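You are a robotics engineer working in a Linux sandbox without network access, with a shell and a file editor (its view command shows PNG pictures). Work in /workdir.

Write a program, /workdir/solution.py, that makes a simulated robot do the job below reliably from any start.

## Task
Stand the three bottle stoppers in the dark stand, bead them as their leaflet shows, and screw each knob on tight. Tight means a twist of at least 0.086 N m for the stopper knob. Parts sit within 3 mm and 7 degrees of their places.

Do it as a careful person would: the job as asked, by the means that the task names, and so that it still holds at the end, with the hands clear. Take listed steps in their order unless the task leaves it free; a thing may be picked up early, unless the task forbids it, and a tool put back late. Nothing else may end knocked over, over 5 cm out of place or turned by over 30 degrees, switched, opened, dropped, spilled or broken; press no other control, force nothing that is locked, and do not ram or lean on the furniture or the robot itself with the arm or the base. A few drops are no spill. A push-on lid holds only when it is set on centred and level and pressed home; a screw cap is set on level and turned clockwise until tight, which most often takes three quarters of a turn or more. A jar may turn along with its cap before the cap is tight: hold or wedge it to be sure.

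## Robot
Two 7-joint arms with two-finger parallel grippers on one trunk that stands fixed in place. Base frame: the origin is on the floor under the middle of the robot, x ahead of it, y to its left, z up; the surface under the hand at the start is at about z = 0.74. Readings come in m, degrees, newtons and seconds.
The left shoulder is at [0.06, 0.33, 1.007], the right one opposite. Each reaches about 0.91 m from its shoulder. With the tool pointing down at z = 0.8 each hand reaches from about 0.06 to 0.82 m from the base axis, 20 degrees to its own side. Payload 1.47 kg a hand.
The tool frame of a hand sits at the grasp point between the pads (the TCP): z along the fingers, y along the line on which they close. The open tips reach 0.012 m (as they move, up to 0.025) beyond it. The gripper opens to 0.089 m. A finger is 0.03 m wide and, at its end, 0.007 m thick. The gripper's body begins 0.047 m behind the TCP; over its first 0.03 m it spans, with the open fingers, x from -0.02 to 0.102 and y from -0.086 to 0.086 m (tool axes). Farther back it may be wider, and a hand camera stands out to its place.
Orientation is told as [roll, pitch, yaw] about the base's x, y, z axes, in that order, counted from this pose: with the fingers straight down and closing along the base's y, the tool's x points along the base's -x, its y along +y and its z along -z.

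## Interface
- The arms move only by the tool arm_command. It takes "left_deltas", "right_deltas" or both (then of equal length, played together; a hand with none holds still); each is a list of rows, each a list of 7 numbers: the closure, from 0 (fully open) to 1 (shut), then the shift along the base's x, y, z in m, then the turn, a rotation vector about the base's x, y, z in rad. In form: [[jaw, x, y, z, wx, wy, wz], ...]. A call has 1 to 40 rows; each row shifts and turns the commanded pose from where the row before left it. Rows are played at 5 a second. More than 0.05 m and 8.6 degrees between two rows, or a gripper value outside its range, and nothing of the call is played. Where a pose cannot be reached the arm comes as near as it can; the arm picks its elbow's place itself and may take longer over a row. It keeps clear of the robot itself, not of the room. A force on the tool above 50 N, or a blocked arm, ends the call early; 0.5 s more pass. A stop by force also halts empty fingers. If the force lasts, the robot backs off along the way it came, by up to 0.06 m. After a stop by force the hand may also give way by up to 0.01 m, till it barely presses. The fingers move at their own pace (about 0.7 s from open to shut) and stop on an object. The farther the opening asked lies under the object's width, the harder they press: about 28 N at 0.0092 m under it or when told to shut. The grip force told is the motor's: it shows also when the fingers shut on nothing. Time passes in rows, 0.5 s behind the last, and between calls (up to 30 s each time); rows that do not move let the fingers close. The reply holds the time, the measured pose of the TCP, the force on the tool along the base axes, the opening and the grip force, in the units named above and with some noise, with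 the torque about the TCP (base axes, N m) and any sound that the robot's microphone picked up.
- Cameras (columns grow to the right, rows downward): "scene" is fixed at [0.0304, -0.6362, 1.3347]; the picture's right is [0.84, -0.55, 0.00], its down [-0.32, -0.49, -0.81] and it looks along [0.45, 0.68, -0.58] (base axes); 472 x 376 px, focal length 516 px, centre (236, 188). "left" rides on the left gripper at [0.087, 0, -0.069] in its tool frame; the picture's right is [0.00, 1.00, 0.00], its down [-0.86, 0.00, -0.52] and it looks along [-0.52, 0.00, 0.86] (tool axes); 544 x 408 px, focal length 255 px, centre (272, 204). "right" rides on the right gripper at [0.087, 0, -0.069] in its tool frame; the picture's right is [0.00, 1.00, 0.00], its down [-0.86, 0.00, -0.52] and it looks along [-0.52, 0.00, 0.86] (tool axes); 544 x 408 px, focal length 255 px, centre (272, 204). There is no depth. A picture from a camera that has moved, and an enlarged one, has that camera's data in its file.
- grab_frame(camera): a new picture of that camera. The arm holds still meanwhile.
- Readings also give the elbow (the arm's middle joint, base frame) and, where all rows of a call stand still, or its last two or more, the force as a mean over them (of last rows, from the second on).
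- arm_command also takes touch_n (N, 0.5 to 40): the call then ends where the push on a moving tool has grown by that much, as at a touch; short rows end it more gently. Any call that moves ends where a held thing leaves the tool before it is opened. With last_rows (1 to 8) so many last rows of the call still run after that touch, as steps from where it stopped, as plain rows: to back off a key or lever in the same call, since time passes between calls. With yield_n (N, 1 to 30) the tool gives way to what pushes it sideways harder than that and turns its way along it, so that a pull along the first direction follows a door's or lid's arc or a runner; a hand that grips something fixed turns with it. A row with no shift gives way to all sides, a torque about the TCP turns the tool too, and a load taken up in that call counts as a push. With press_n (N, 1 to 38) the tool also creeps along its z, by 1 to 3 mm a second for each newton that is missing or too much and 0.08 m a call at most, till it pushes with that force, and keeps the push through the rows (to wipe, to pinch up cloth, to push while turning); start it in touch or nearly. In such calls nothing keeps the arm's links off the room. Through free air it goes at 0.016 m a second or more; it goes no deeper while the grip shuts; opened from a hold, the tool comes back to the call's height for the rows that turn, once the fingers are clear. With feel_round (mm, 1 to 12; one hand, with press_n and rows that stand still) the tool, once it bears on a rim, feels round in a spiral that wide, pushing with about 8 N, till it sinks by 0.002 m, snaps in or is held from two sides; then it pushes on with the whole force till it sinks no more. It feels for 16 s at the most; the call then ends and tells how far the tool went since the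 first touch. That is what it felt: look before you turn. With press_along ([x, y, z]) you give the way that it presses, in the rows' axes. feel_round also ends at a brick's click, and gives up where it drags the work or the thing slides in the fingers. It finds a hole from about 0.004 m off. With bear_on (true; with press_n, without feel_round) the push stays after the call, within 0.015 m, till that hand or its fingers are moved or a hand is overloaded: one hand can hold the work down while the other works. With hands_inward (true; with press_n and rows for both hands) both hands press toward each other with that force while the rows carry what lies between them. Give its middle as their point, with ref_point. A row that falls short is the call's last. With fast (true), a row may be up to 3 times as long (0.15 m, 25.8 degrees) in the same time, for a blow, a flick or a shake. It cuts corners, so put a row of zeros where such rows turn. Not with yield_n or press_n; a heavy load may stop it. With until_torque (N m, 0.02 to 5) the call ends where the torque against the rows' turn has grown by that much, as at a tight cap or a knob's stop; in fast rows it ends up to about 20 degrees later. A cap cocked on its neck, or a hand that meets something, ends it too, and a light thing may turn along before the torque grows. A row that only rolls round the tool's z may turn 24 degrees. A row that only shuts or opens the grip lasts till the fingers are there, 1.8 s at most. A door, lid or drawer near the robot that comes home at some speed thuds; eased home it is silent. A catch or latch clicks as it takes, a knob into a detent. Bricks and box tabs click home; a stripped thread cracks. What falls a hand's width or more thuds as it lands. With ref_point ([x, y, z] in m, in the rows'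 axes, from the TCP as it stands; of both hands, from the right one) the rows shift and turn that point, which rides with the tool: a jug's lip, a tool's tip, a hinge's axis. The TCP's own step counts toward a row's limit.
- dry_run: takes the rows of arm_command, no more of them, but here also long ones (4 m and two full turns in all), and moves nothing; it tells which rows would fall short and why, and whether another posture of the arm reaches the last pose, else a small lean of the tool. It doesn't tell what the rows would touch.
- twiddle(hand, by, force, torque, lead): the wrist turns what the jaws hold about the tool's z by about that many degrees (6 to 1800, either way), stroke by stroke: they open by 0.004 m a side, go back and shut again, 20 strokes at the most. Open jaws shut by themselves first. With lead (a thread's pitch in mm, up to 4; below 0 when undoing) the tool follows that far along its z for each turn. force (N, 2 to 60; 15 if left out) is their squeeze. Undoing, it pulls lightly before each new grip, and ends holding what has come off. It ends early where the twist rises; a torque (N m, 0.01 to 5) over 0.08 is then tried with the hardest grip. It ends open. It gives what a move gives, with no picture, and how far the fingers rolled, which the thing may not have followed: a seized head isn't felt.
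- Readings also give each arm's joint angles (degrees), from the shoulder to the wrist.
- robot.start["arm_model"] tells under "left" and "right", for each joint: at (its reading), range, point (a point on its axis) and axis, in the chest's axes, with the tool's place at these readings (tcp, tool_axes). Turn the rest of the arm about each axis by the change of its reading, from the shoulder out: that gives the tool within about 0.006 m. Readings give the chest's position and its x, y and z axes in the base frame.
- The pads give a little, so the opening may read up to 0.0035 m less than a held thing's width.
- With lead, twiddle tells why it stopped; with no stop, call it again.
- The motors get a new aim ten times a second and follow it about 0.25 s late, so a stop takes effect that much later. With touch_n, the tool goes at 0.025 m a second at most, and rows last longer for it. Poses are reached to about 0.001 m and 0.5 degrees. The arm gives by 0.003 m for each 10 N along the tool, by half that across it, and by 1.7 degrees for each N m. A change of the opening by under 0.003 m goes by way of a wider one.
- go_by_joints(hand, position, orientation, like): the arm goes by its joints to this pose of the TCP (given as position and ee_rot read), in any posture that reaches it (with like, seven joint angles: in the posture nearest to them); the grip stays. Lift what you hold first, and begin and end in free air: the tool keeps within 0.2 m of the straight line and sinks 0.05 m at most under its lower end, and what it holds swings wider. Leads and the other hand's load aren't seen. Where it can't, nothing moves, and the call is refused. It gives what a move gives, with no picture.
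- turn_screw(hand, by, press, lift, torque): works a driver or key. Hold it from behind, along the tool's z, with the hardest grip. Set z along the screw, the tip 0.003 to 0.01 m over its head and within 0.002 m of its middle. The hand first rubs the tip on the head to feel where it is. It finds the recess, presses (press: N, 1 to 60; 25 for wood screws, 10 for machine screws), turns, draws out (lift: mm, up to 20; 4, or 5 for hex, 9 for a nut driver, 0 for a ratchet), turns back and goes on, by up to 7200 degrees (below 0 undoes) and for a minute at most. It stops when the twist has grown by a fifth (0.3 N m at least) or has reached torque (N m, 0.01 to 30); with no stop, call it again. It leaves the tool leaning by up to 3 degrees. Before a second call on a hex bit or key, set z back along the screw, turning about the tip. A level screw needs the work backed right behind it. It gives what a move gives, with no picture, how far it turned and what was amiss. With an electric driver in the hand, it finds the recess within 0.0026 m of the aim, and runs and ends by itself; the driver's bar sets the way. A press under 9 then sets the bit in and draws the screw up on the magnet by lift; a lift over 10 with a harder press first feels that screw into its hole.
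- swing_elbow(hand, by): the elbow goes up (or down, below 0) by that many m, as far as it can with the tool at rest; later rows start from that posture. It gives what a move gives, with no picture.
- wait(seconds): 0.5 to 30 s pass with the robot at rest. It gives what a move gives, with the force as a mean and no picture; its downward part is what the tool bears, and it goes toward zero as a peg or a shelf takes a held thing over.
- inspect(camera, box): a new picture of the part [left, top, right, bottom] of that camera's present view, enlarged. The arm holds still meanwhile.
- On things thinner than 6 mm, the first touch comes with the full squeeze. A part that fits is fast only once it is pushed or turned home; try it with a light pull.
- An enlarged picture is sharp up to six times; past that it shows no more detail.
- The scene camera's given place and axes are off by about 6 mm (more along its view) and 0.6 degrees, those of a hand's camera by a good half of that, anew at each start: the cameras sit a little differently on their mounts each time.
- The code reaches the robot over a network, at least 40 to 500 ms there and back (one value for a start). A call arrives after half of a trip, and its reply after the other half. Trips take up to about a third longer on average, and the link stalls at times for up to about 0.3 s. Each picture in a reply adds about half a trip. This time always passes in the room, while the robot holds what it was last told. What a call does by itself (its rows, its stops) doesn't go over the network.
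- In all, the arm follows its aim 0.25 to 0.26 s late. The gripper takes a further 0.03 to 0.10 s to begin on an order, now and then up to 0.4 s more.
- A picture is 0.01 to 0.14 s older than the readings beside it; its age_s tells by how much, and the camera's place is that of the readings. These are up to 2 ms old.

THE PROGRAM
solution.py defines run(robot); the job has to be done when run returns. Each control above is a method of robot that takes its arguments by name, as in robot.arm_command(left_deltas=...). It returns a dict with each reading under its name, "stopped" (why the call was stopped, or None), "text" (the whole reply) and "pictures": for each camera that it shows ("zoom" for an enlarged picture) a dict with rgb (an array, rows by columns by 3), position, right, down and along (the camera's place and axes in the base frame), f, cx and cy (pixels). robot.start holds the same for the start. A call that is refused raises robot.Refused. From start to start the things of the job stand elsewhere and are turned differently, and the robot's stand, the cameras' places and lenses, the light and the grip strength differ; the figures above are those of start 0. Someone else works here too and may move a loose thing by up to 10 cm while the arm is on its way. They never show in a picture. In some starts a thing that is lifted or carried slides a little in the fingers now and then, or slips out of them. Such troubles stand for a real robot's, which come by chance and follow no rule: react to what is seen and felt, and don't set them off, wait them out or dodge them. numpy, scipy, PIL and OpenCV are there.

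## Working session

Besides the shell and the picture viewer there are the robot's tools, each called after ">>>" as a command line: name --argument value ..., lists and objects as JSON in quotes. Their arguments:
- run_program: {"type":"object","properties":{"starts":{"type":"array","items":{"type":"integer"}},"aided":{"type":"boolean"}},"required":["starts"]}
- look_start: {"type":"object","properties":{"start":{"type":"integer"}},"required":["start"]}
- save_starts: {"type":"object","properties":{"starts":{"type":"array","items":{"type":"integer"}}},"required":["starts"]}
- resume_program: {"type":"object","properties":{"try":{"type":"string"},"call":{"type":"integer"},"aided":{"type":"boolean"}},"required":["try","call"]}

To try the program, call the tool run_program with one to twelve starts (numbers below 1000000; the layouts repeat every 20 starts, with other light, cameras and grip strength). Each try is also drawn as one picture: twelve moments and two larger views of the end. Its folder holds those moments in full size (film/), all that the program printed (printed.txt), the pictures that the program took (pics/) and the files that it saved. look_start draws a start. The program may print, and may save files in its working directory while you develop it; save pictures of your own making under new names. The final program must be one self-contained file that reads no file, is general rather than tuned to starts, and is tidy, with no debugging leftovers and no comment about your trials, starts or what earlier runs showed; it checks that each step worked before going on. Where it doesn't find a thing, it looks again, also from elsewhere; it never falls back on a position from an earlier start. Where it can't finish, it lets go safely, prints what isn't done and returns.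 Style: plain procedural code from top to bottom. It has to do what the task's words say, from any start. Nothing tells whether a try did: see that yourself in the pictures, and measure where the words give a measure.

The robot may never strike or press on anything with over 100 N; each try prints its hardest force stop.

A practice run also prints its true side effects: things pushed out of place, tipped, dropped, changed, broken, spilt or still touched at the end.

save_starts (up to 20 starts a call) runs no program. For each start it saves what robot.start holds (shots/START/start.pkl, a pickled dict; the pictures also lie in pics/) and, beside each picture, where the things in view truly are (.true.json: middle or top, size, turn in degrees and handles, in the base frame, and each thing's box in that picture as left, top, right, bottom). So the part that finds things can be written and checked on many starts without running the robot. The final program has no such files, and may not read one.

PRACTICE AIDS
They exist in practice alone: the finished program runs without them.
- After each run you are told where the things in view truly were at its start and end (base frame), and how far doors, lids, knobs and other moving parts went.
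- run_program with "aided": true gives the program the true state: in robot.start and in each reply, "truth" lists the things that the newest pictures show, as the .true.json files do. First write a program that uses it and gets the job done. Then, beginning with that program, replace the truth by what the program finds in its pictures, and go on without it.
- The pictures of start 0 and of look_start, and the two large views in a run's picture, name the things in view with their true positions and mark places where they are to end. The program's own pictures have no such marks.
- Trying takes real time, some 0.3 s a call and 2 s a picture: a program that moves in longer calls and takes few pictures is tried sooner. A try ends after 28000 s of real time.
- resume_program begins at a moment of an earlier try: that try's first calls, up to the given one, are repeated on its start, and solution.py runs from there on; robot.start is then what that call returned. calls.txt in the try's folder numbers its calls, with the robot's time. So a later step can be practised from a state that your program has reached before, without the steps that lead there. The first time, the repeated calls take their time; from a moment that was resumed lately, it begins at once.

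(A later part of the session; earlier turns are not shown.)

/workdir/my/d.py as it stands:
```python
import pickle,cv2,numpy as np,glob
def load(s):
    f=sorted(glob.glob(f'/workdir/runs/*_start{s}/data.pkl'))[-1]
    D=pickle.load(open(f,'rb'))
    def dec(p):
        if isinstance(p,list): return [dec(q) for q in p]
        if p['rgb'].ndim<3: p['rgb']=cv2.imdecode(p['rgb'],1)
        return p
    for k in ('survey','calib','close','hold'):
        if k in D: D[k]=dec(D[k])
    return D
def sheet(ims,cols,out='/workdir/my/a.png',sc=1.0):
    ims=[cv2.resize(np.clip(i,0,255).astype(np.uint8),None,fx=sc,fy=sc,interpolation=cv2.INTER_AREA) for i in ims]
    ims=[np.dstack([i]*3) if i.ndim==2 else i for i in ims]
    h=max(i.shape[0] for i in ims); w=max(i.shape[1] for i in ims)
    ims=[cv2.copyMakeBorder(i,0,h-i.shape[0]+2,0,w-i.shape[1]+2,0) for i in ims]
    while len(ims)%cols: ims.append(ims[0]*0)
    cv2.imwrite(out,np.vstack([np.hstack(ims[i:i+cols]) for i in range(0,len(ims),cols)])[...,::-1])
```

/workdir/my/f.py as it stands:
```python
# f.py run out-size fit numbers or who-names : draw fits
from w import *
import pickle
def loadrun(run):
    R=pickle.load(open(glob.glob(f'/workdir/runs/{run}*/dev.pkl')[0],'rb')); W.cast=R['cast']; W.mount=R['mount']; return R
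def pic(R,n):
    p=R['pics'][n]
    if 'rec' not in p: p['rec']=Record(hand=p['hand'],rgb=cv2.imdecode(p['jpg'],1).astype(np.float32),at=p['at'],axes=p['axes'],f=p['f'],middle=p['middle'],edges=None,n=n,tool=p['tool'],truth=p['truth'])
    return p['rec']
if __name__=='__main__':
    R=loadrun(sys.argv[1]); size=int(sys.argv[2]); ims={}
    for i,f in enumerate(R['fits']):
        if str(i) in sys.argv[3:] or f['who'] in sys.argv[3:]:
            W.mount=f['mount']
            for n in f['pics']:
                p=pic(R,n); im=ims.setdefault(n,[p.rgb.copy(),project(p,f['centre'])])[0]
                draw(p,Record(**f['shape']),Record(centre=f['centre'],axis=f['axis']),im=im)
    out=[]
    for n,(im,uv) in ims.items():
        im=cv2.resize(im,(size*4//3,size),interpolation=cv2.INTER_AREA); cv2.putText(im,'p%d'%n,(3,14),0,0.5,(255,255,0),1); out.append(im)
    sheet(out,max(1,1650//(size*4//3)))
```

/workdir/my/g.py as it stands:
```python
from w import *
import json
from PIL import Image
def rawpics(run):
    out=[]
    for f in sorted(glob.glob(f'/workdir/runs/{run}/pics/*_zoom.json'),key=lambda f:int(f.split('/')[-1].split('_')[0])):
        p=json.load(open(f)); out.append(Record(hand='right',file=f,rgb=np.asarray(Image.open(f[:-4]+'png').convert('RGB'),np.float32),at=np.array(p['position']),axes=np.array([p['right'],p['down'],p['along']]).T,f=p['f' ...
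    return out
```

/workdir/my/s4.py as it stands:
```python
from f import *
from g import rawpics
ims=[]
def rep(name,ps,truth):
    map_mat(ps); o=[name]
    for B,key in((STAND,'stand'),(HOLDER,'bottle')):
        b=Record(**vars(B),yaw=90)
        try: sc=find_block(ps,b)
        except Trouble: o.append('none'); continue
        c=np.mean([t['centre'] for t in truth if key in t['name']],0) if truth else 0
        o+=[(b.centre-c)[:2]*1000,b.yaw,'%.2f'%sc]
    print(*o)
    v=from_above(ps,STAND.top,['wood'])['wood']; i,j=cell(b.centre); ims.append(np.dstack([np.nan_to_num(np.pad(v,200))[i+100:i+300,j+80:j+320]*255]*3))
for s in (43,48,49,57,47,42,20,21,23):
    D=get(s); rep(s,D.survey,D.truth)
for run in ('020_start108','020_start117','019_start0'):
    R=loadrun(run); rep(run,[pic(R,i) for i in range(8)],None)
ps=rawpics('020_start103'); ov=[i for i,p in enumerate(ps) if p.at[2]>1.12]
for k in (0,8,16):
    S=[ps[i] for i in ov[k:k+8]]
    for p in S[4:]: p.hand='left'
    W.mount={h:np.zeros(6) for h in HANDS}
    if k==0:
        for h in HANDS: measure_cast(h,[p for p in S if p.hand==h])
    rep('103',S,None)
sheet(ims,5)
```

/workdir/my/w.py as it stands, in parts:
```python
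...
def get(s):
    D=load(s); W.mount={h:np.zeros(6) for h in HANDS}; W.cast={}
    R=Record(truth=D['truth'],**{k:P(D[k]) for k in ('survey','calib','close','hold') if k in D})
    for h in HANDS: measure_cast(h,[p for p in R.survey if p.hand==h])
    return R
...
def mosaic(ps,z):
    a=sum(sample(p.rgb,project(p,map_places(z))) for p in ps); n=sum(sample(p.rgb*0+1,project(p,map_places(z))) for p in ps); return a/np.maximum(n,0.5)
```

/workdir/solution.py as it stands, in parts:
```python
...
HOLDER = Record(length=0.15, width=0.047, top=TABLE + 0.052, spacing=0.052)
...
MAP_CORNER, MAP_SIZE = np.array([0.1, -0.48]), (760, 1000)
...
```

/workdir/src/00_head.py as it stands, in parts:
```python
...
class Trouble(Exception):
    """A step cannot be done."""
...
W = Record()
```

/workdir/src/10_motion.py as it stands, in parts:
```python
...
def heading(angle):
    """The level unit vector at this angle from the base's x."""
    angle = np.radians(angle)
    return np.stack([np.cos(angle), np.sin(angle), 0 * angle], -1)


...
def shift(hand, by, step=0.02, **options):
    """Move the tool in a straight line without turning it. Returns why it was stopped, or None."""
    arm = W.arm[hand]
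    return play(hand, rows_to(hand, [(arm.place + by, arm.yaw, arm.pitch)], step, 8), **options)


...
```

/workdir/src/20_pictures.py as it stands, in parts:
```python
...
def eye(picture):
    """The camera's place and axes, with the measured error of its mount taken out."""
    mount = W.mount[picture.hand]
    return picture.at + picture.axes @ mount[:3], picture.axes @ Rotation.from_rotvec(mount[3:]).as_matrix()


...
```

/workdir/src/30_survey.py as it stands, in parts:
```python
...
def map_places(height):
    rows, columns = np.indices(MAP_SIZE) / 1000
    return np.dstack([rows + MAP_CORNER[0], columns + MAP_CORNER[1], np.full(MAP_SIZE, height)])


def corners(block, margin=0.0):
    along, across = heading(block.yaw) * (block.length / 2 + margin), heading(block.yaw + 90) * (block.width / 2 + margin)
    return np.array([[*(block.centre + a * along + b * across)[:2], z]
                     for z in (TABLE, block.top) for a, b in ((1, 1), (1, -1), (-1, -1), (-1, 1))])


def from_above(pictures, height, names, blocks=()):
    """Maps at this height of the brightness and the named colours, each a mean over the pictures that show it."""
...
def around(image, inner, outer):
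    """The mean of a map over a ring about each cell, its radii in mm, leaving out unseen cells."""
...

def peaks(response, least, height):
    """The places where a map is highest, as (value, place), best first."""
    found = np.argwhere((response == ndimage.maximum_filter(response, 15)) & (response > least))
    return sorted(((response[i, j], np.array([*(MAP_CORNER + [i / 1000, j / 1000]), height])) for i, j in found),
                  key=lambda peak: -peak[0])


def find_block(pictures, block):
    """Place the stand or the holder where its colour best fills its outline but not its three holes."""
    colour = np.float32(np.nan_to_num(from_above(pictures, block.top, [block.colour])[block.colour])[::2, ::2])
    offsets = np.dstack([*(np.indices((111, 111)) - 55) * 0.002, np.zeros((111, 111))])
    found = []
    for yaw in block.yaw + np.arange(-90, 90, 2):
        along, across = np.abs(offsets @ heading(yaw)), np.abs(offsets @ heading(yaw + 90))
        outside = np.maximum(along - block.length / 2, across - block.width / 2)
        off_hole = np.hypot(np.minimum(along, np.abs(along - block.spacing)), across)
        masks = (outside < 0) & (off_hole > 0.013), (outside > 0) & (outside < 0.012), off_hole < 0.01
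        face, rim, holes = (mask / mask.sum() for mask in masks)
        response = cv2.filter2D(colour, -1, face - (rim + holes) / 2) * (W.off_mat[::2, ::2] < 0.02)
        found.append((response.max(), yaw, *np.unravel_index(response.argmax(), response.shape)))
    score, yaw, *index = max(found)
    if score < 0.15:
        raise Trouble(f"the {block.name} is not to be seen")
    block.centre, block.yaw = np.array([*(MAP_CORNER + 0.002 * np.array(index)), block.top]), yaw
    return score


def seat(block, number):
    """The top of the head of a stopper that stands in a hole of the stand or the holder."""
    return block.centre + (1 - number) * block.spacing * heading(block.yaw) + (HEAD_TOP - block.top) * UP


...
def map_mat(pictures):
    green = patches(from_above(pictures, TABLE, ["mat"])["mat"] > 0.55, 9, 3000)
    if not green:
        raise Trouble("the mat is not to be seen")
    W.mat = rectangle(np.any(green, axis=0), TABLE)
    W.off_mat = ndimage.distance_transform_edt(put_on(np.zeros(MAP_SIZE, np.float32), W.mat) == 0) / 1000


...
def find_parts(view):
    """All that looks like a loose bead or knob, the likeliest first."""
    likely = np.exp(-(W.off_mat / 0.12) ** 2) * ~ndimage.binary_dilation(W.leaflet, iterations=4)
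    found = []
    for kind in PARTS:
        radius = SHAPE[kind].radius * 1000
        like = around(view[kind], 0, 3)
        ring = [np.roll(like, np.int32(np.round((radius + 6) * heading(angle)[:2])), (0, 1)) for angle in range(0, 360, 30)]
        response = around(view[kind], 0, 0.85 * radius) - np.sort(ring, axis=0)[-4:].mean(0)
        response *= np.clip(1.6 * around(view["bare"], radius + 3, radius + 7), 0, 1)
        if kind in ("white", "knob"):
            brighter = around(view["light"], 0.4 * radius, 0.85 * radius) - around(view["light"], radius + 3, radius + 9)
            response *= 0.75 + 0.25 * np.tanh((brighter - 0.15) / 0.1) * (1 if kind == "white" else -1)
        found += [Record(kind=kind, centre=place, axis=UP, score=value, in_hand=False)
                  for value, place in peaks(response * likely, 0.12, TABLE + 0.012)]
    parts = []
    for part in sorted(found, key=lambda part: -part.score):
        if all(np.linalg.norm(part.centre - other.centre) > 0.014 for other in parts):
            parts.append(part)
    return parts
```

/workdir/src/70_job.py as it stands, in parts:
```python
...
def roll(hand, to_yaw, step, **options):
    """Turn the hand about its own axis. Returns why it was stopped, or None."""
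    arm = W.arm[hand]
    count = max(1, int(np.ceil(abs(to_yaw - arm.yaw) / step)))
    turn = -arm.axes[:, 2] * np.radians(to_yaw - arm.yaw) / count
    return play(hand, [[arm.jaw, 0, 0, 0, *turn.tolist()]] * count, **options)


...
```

View /workdir/my/a.png

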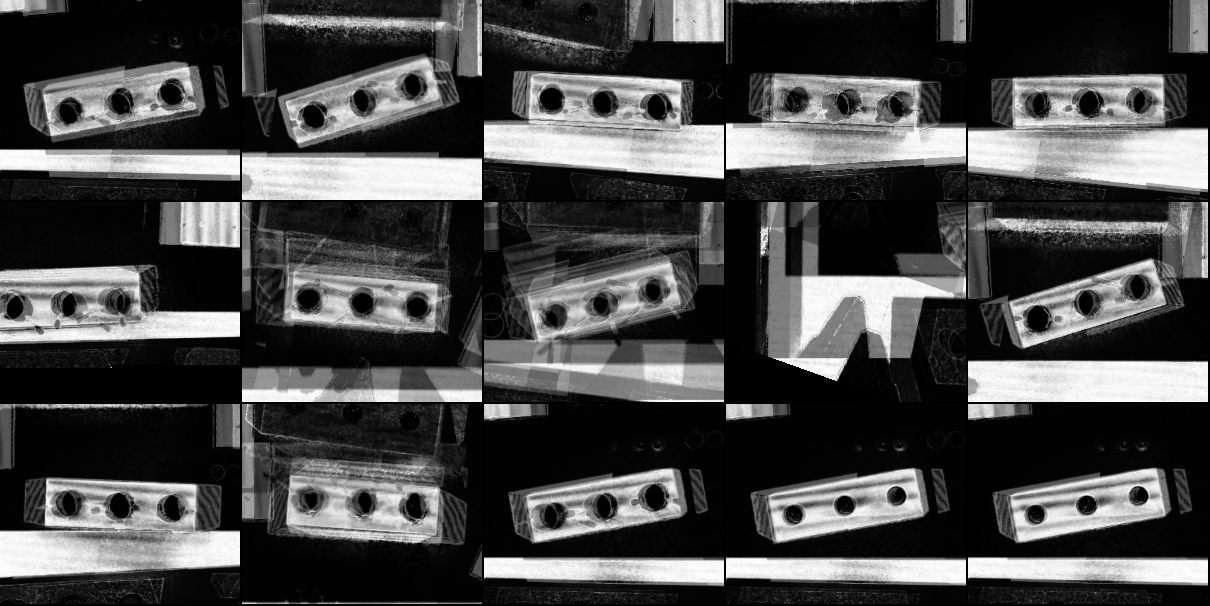

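```bash
cd /workdir && python - <<'E'
p='src/30_survey.py'; s=open(p).read()
old=s[s.index('def find_block'):s.index('def seat(')]
new='''def find_block(pictures, block):
    """Place the stand or the holder where its colour best fills its outline but not its three holes."""
    colour = np.float32(np.nan_to_num(from_above(pictures, block.top, [block.colour])[block.colour])[::2, ::2])
    hole = around(colour, 7, 10) - around(colour, 0, 4.5)
    offsets = np.dstack([*(np.indices((111, 111)) - 55) * 0.002, np.zeros((111, 111))])
    found = []
    for yaw in block.yaw + np.arange(-90, 90, 2):
        outside = np.maximum(np.abs(offsets @ heading(yaw)) - block.length / 2, np.abs(offsets @ heading(yaw + 90)) - block.width / 2)
        face, rim = outside < 0, (outside > 0) & (outside < 0.012)
        holes = [ndimage.shift(hole, side * block.spacing / 0.002 * heading(yaw)[:2], order=1) for side in (-1, 0, 1)]
        response = (np.min(holes, axis=0) + np.mean(holes, axis=0) + cv2.filter2D(colour, -1, face / face.sum() - rim / rim.sum())) / 3
        found.append((response.max(), yaw, *np.unravel_index(response.argmax(), response.shape)))
    score, yaw, *index = max(found)
    if score < 0.15:
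        raise Trouble(f"the {block.name} is not to be seen")
    block.centre, block.yaw = np.array([*(MAP_CORNER + 0.002 * np.array(index)), block.top]), yaw
    return score


'''
open(p,'w').write(s.replace(old,new))
E
cd my; time python s4.py
```

```text
43 [-2.  0.] 146 0.42 [-2.  0.] 100 0.46
48 [-2. -1.] 88 0.40 [ 0.33 -0.33] 108 0.47
49 [-1. -3.] 78 0.51 [-0.67 -1.33] 86 0.43
57 [243. -25.] 92 0.50 [2. 0.] 88 0.34
47 [0. 0.] 2 0.51 [1. 1.] 92 0.42
42 [-2.  1.] 88 0.48 [ 36. 348.] 132 0.26
20 [269. -54.] 86 0.44 [-0.33 -3.  ] 86 0.46
21 [ 3. -1.] 88 0.41 [ 4.67 -2.67] 104 0.39
23 [ 0. -2.] 146 0.43 [ 4.   -3.67] 100 0.31
020_start108 [708. -28.] 90 0.54 [564.  66.] 108 0.49
020_start117 [700. -52.] 92 0.53 [600.   0.] 88 0.45
019_start0 [390. -24.] 82 0.52 [482. -14.] 86 0.40
103 [410.  -2.] 146 0.52 [612. -28.] 100 0.49
103 [720. -52.] 90 0.50 [610. -28.] 100 0.56
103 [722. -50.] 88 0.51 [610. -28.] 100 0.57
real	4m35.836s
user	4m7.869s
sys	0m17.996s
```

```bash
cd /workdir && python - <<'E'
p='src/30_survey.py'; s=open(p).read()
s=s.replace('''        holes = [ndimage.shift(hole, side * block.spacing / 0.002 * heading(yaw)[:2], order=1) for side in (-1, 0, 1)]
        response = (np.min(holes, axis=0) + np.mean(holes, axis=0) + cv2.filter2D(colour, -1, face / face.sum() - rim / rim.sum())) / 3
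''','''        step = block.spacing / 0.002 * heading(yaw)
        holes = [cv2.warpAffine(hole, np.c_[np.eye(2), side * step[1::-1]], hole.shape[::-1]) for side in (-1, 0, 1)]
        response = np.min(holes, axis=0) + np.mean(holes, axis=0) + cv2.filter2D(colour, -1, face / face.sum() - rim / rim.sum())
        response *= np.exp(-(W.off_mat[::2, ::2] / 0.06) ** 2) / 3
''')
open(p,'w').write(s)
E
cd my; cat > s7.py <<'E'
from w import *
D=get(42); map_mat(D.survey); print([t['centre'] for t in D.truth if 'bottle' in t['name']], corners(W.mat)[:4,:2], [p.at for p in D.survey])
m=mosaic(D.survey,0.792); v=from_above(D.survey,0.792,['wood'])['wood']
sheet([m[300:],np.dstack([np.nan_to_num(v)[300:]*255]*3)],2,sc=0.7)
E
python s7.py; cp a.png b.png; time python s4.py
```

```text
[[0.652, 0.122, 0.807], [0.654, 0.07, 0.807], [0.656, 0.018, 0.807]] [[ 0.31  0.32]
 [ 0.68  0.32]
 [ 0.68 -0.24]
 [ 0.31 -0.24]] [array([ 0.31, -0.24,  1.14]), array([ 0.56, -0.24,  1.14]), array([ 0.56, -0.07,  1.14]), array([ 0.31, -0.07,  1.14]), array([0.31, 0.28, 1.14]), array([0.56, 0.28, 1.14]), array([0.56, 0.1 , 1.14]), array([0.31, 0.1 , 1.14])]
43 [-2.  0.] 146 0.42 [-2.  0.] 100 0.46
48 [-2. -1.] 88 0.40 [ 0.33 -0.33] 108 0.47
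49 [-1. -3.] 78 0.51 [-0.67 -1.33] 86 0.43
57 [ 3. -1.] 90 0.41 [2. 0.] 88 0.34
47 [0. 0.] 2 0.51 [1. 1.] 92 0.42
42 [-2.  1.] 88 0.48 [4. 2.] 94 0.26
20 [-1. -2.] 82 0.39 [ 1.67 -3.  ] 88 0.46
21 [ 3. -1.] 88 0.41 [ 4.67 -2.67] 104 0.39
23 [-2. -2.] 146 0.43 [ 4.   -3.67] 100 0.31
020_start108 [450.  60.] 88 0.42 [564.  66.] 108 0.49
020_start117 [458. -26.] 92 0.45 [600.   0.] 88 0.45
019_start0 [390. -24.] 82 0.52 [482. -14.] 86 0.40
103 [410.  -2.] 146 0.52 [612. -28.] 100 0.49
103 [410.   0.] 146 0.45 [610. -28.] 100 0.56
103 [410.   0.] 146 0.41 [610. -28.] 100 0.57
real	2m28.381s
user	2m28.614s
sys	0m11.732s
```

View /workdir/my/b.png

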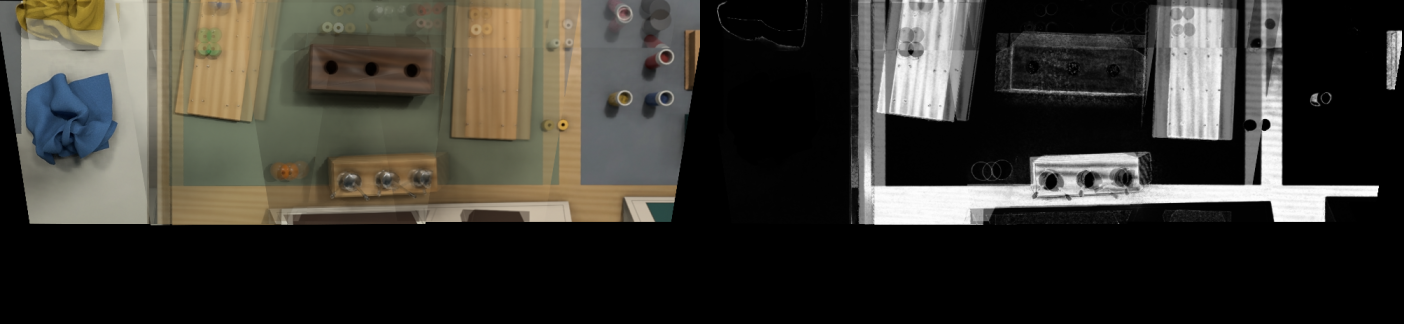

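```bash
cd /workdir/my && cat > s8.py <<'E'
from f import *
def resp(colour,block):
    hole = around(colour, 7, 10) - around(colour, 0, 4.5)
    offsets = np.dstack([*(np.indices((111, 111)) - 55) * 0.002, np.zeros((111, 111))]); best=0
    for yaw in np.arange(0,180,4):
        outside = np.maximum(np.abs(offsets @ heading(yaw)) - block.length / 2, np.abs(offsets @ heading(yaw + 90)) - block.width / 2)
        face, rim = outside < 0, (outside > 0) & (outside < 0.012)
        step = block.spacing / 0.002 * heading(yaw)
        holes = [cv2.warpAffine(hole, np.c_[np.eye(2), side * step[1::-1]], hole.shape[::-1]) for side in (-1, 0, 1)]
        r = 2*np.min(holes, axis=0) + cv2.filter2D(colour, -1, face / face.sum() - rim / rim.sum())
        best=np.maximum(best,r*np.exp(-(W.off_mat[::2, ::2] / 0.06) ** 2) / 3)
    return best
for s in (43,48,49,57,47,42,20,21):
    D=get(s); map_mat(D.survey); o=[s]
    c=np.mean([t['centre'] for t in D.truth if 'bottle' in t['name']],0); d=np.linalg.norm(map_places(0.807)[::2,::2]-c,axis=2)
    v=np.float32(np.nan_to_num(from_above(D.survey,0.792,['wood'])['wood'])[::2,::2])
    for k in (1,2):
        r=resp(v**k,HOLDER); o.append('%.2f/%.2f e%.0f'%(r[d<0.01].max(),r[d>0.02].max(),1000*d.ravel()[r.argmax()]))
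    print(*o)
E
python s8.py
```

```text
43 0.45/0.24 e2 0.32/0.22 e2
48 0.47/0.20 e0 0.33/0.23 e0
49 0.41/0.22 e1 0.28/0.18 e1
57 0.33/0.22 e2 0.22/0.19 e2
47 0.41/0.20 e1 0.29/0.20 e3
42 0.25/0.24 e4 0.19/0.23 e248
20 0.45/0.28 e3 0.33/0.20 e3
21 0.38/0.28 e5 0.27/0.28 e270
```

```bash
cd /workdir/my && python - <<'E'
s=open('s8.py').read()
s=s.replace("hole = around(colour, 7, 10) - around(colour, 0, 4.5)","sm=around(colour,0,1.5); ring=np.sort([np.roll(sm,np.int32(np.round(8.7*heading(a)[:2])),(0,1)) for a in range(0,360,30)],axis=0); hole=ring[:K].mean(0)-around(colour,0,4.5)")
s=s.replace("for k in (1,2):\n        r=resp(v**k,HOLDER)","for K,A in ((4,1),(6,1),(4,0.4),(6,0.4)):\n        r=resp(v,HOLDER)").replace("+ cv2.filter2D(colour, -1,","+ A*cv2.filter2D(colour, -1,")
open('s8.py','w').write(s)
E
python s8.py
```

```text
43 0.42/0.11 e2 0.44/0.14 e2 0.37/0.03 e2 0.39/0.06 e2
48 0.40/0.17 e2 0.42/0.17 e2 0.34/0.06 e2 0.36/0.07 e2
49 0.36/0.10 e1 0.38/0.11 e1 0.34/0.04 e1 0.36/0.06 e1
57 0.26/0.15 e3 0.29/0.15 e3 0.23/0.05 e4 0.26/0.08 e3
47 0.36/0.10 e1 0.38/0.11 e1 0.33/0.04 e1 0.34/0.04 e1
42 0.18/0.14 e0 0.21/0.15 e4 0.22/0.04 e2 0.25/0.05 e4
20 0.38/0.11 e3 0.41/0.15 e3 0.33/0.07 e1 0.36/0.11 e3
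21 0.36/0.08 e4 0.37/0.11 e4 0.31/0.05 e4 0.33/0.07 e4
```

```bash
cd /workdir && python - <<'E'
p='src/30_survey.py'; s=open(p).read()
old=s[s.index('def peaks('):s.index('def seat(')]
new='''def moved_map(image, by):
    return cv2.warpAffine(image, np.c_[np.eye(2), by[1::-1]], image.shape[::-1])


def circle_of(image, radius):
    """A map's values at twelve places on a circle about each cell, the lowest first."""
    smooth = around(image, 0, 3)
    return np.sort([moved_map(smooth, radius * heading(angle)) for angle in range(0, 360, 30)], axis=0)


def peaks(response, least, height):
    """The places where a map is highest, as (value, place)."""
    found = np.argwhere((response == ndimage.maximum_filter(response, 15)) & (response > least))
    return [(response[i, j], np.array([*(MAP_CORNER + [i / 1000, j / 1000]), height])) for i, j in found]


def find_block(pictures, block):
    """Place the stand or the holder where its colour is broken by three holes in a row, empty or not."""
    colour = from_above(pictures, block.top, [block.colour])[block.colour]
    hole = (circle_of(colour, 17)[:6].mean(0) - around(colour, 0, 9)) * np.float32(np.exp(-(W.off_mat / 0.06) ** 2))
    found = []
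    for yaw in block.yaw + np.arange(-90, 90):
        row = [moved_map(hole, side * block.spacing * 1000 * heading(yaw)) for side in (-1, 0, 1)]
        response = (np.minimum.reduce(row) + sum(row) / 3) / 2
        found.append((response.max(), yaw, *np.unravel_index(response.argmax(), MAP_SIZE)))
    score, yaw, *index = max(found)
    if score < 0.15:
        raise Trouble(f"the {block.name} is not to be seen")
    block.centre, block.yaw = np.array([*(MAP_CORNER + np.array(index) / 1000), block.top]), yaw
    return score


'''
s=s.replace(old,new)
s=s.replace('''        like = around(view[kind], 0, 3)
        ring = [np.roll(like, np.int32(np.round((radius + 6) * heading(angle)[:2])), (0, 1)) for angle in range(0, 360, 30)]
        response = around(view[kind], 0, 0.85 * radius) - np.sort(ring, axis=0)[-4:].mean(0)
''','''        response = around(view[kind], 0, 0.85 * radius) - circle_of(view[kind], radius + 6)[-4:].mean(0)
''')
open(p,'w').write(s)
E
cd my; time python s4.py
```

```text
43 [-2.  0.] 145 0.36 [-1.  0.] 100 0.54
48 [-1. -1.] 88 0.38 [-0.67  0.67] 107 0.50
49 [-2. -3.] 79 0.42 [ 0.33 -1.33] 86 0.54
57 [ 2. -2.] 91 0.38 [ 2. -1.] 87 0.38
47 [ 0. -1.] 3 0.44 [3. 0.] 90 0.47
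42 [-3.  1.] 88 0.37 [3. 0.] 91 0.41
20 [-3. -3.] 82 0.30 [-0.33 -2.  ] 86 0.49
21 [ 1. -1.] 87 0.34 [ 4.67 -2.67] 104 0.45
23 [-2. -2.] 146 0.34 [ 5.   -3.67] 100 0.38
020_start108 [449.  59.] 89 0.44 [566.  65.] 108 0.50
020_start117 [458. -26.] 91 0.48 [600.   0.] 88 0.50
019_start0 [390. -24.] 82 0.36 [481. -15.] 86 0.48
103 [409.  -1.] 146 0.45 [612. -28.] 101 0.50
103 [410.   0.] 145 0.37 [612. -29.] 101 0.53
103 [721. -51.] 88 0.33 [612. -29.] 101 0.53
real	2m34.685s
user	2m53.772s
sys	0m31.144s
```

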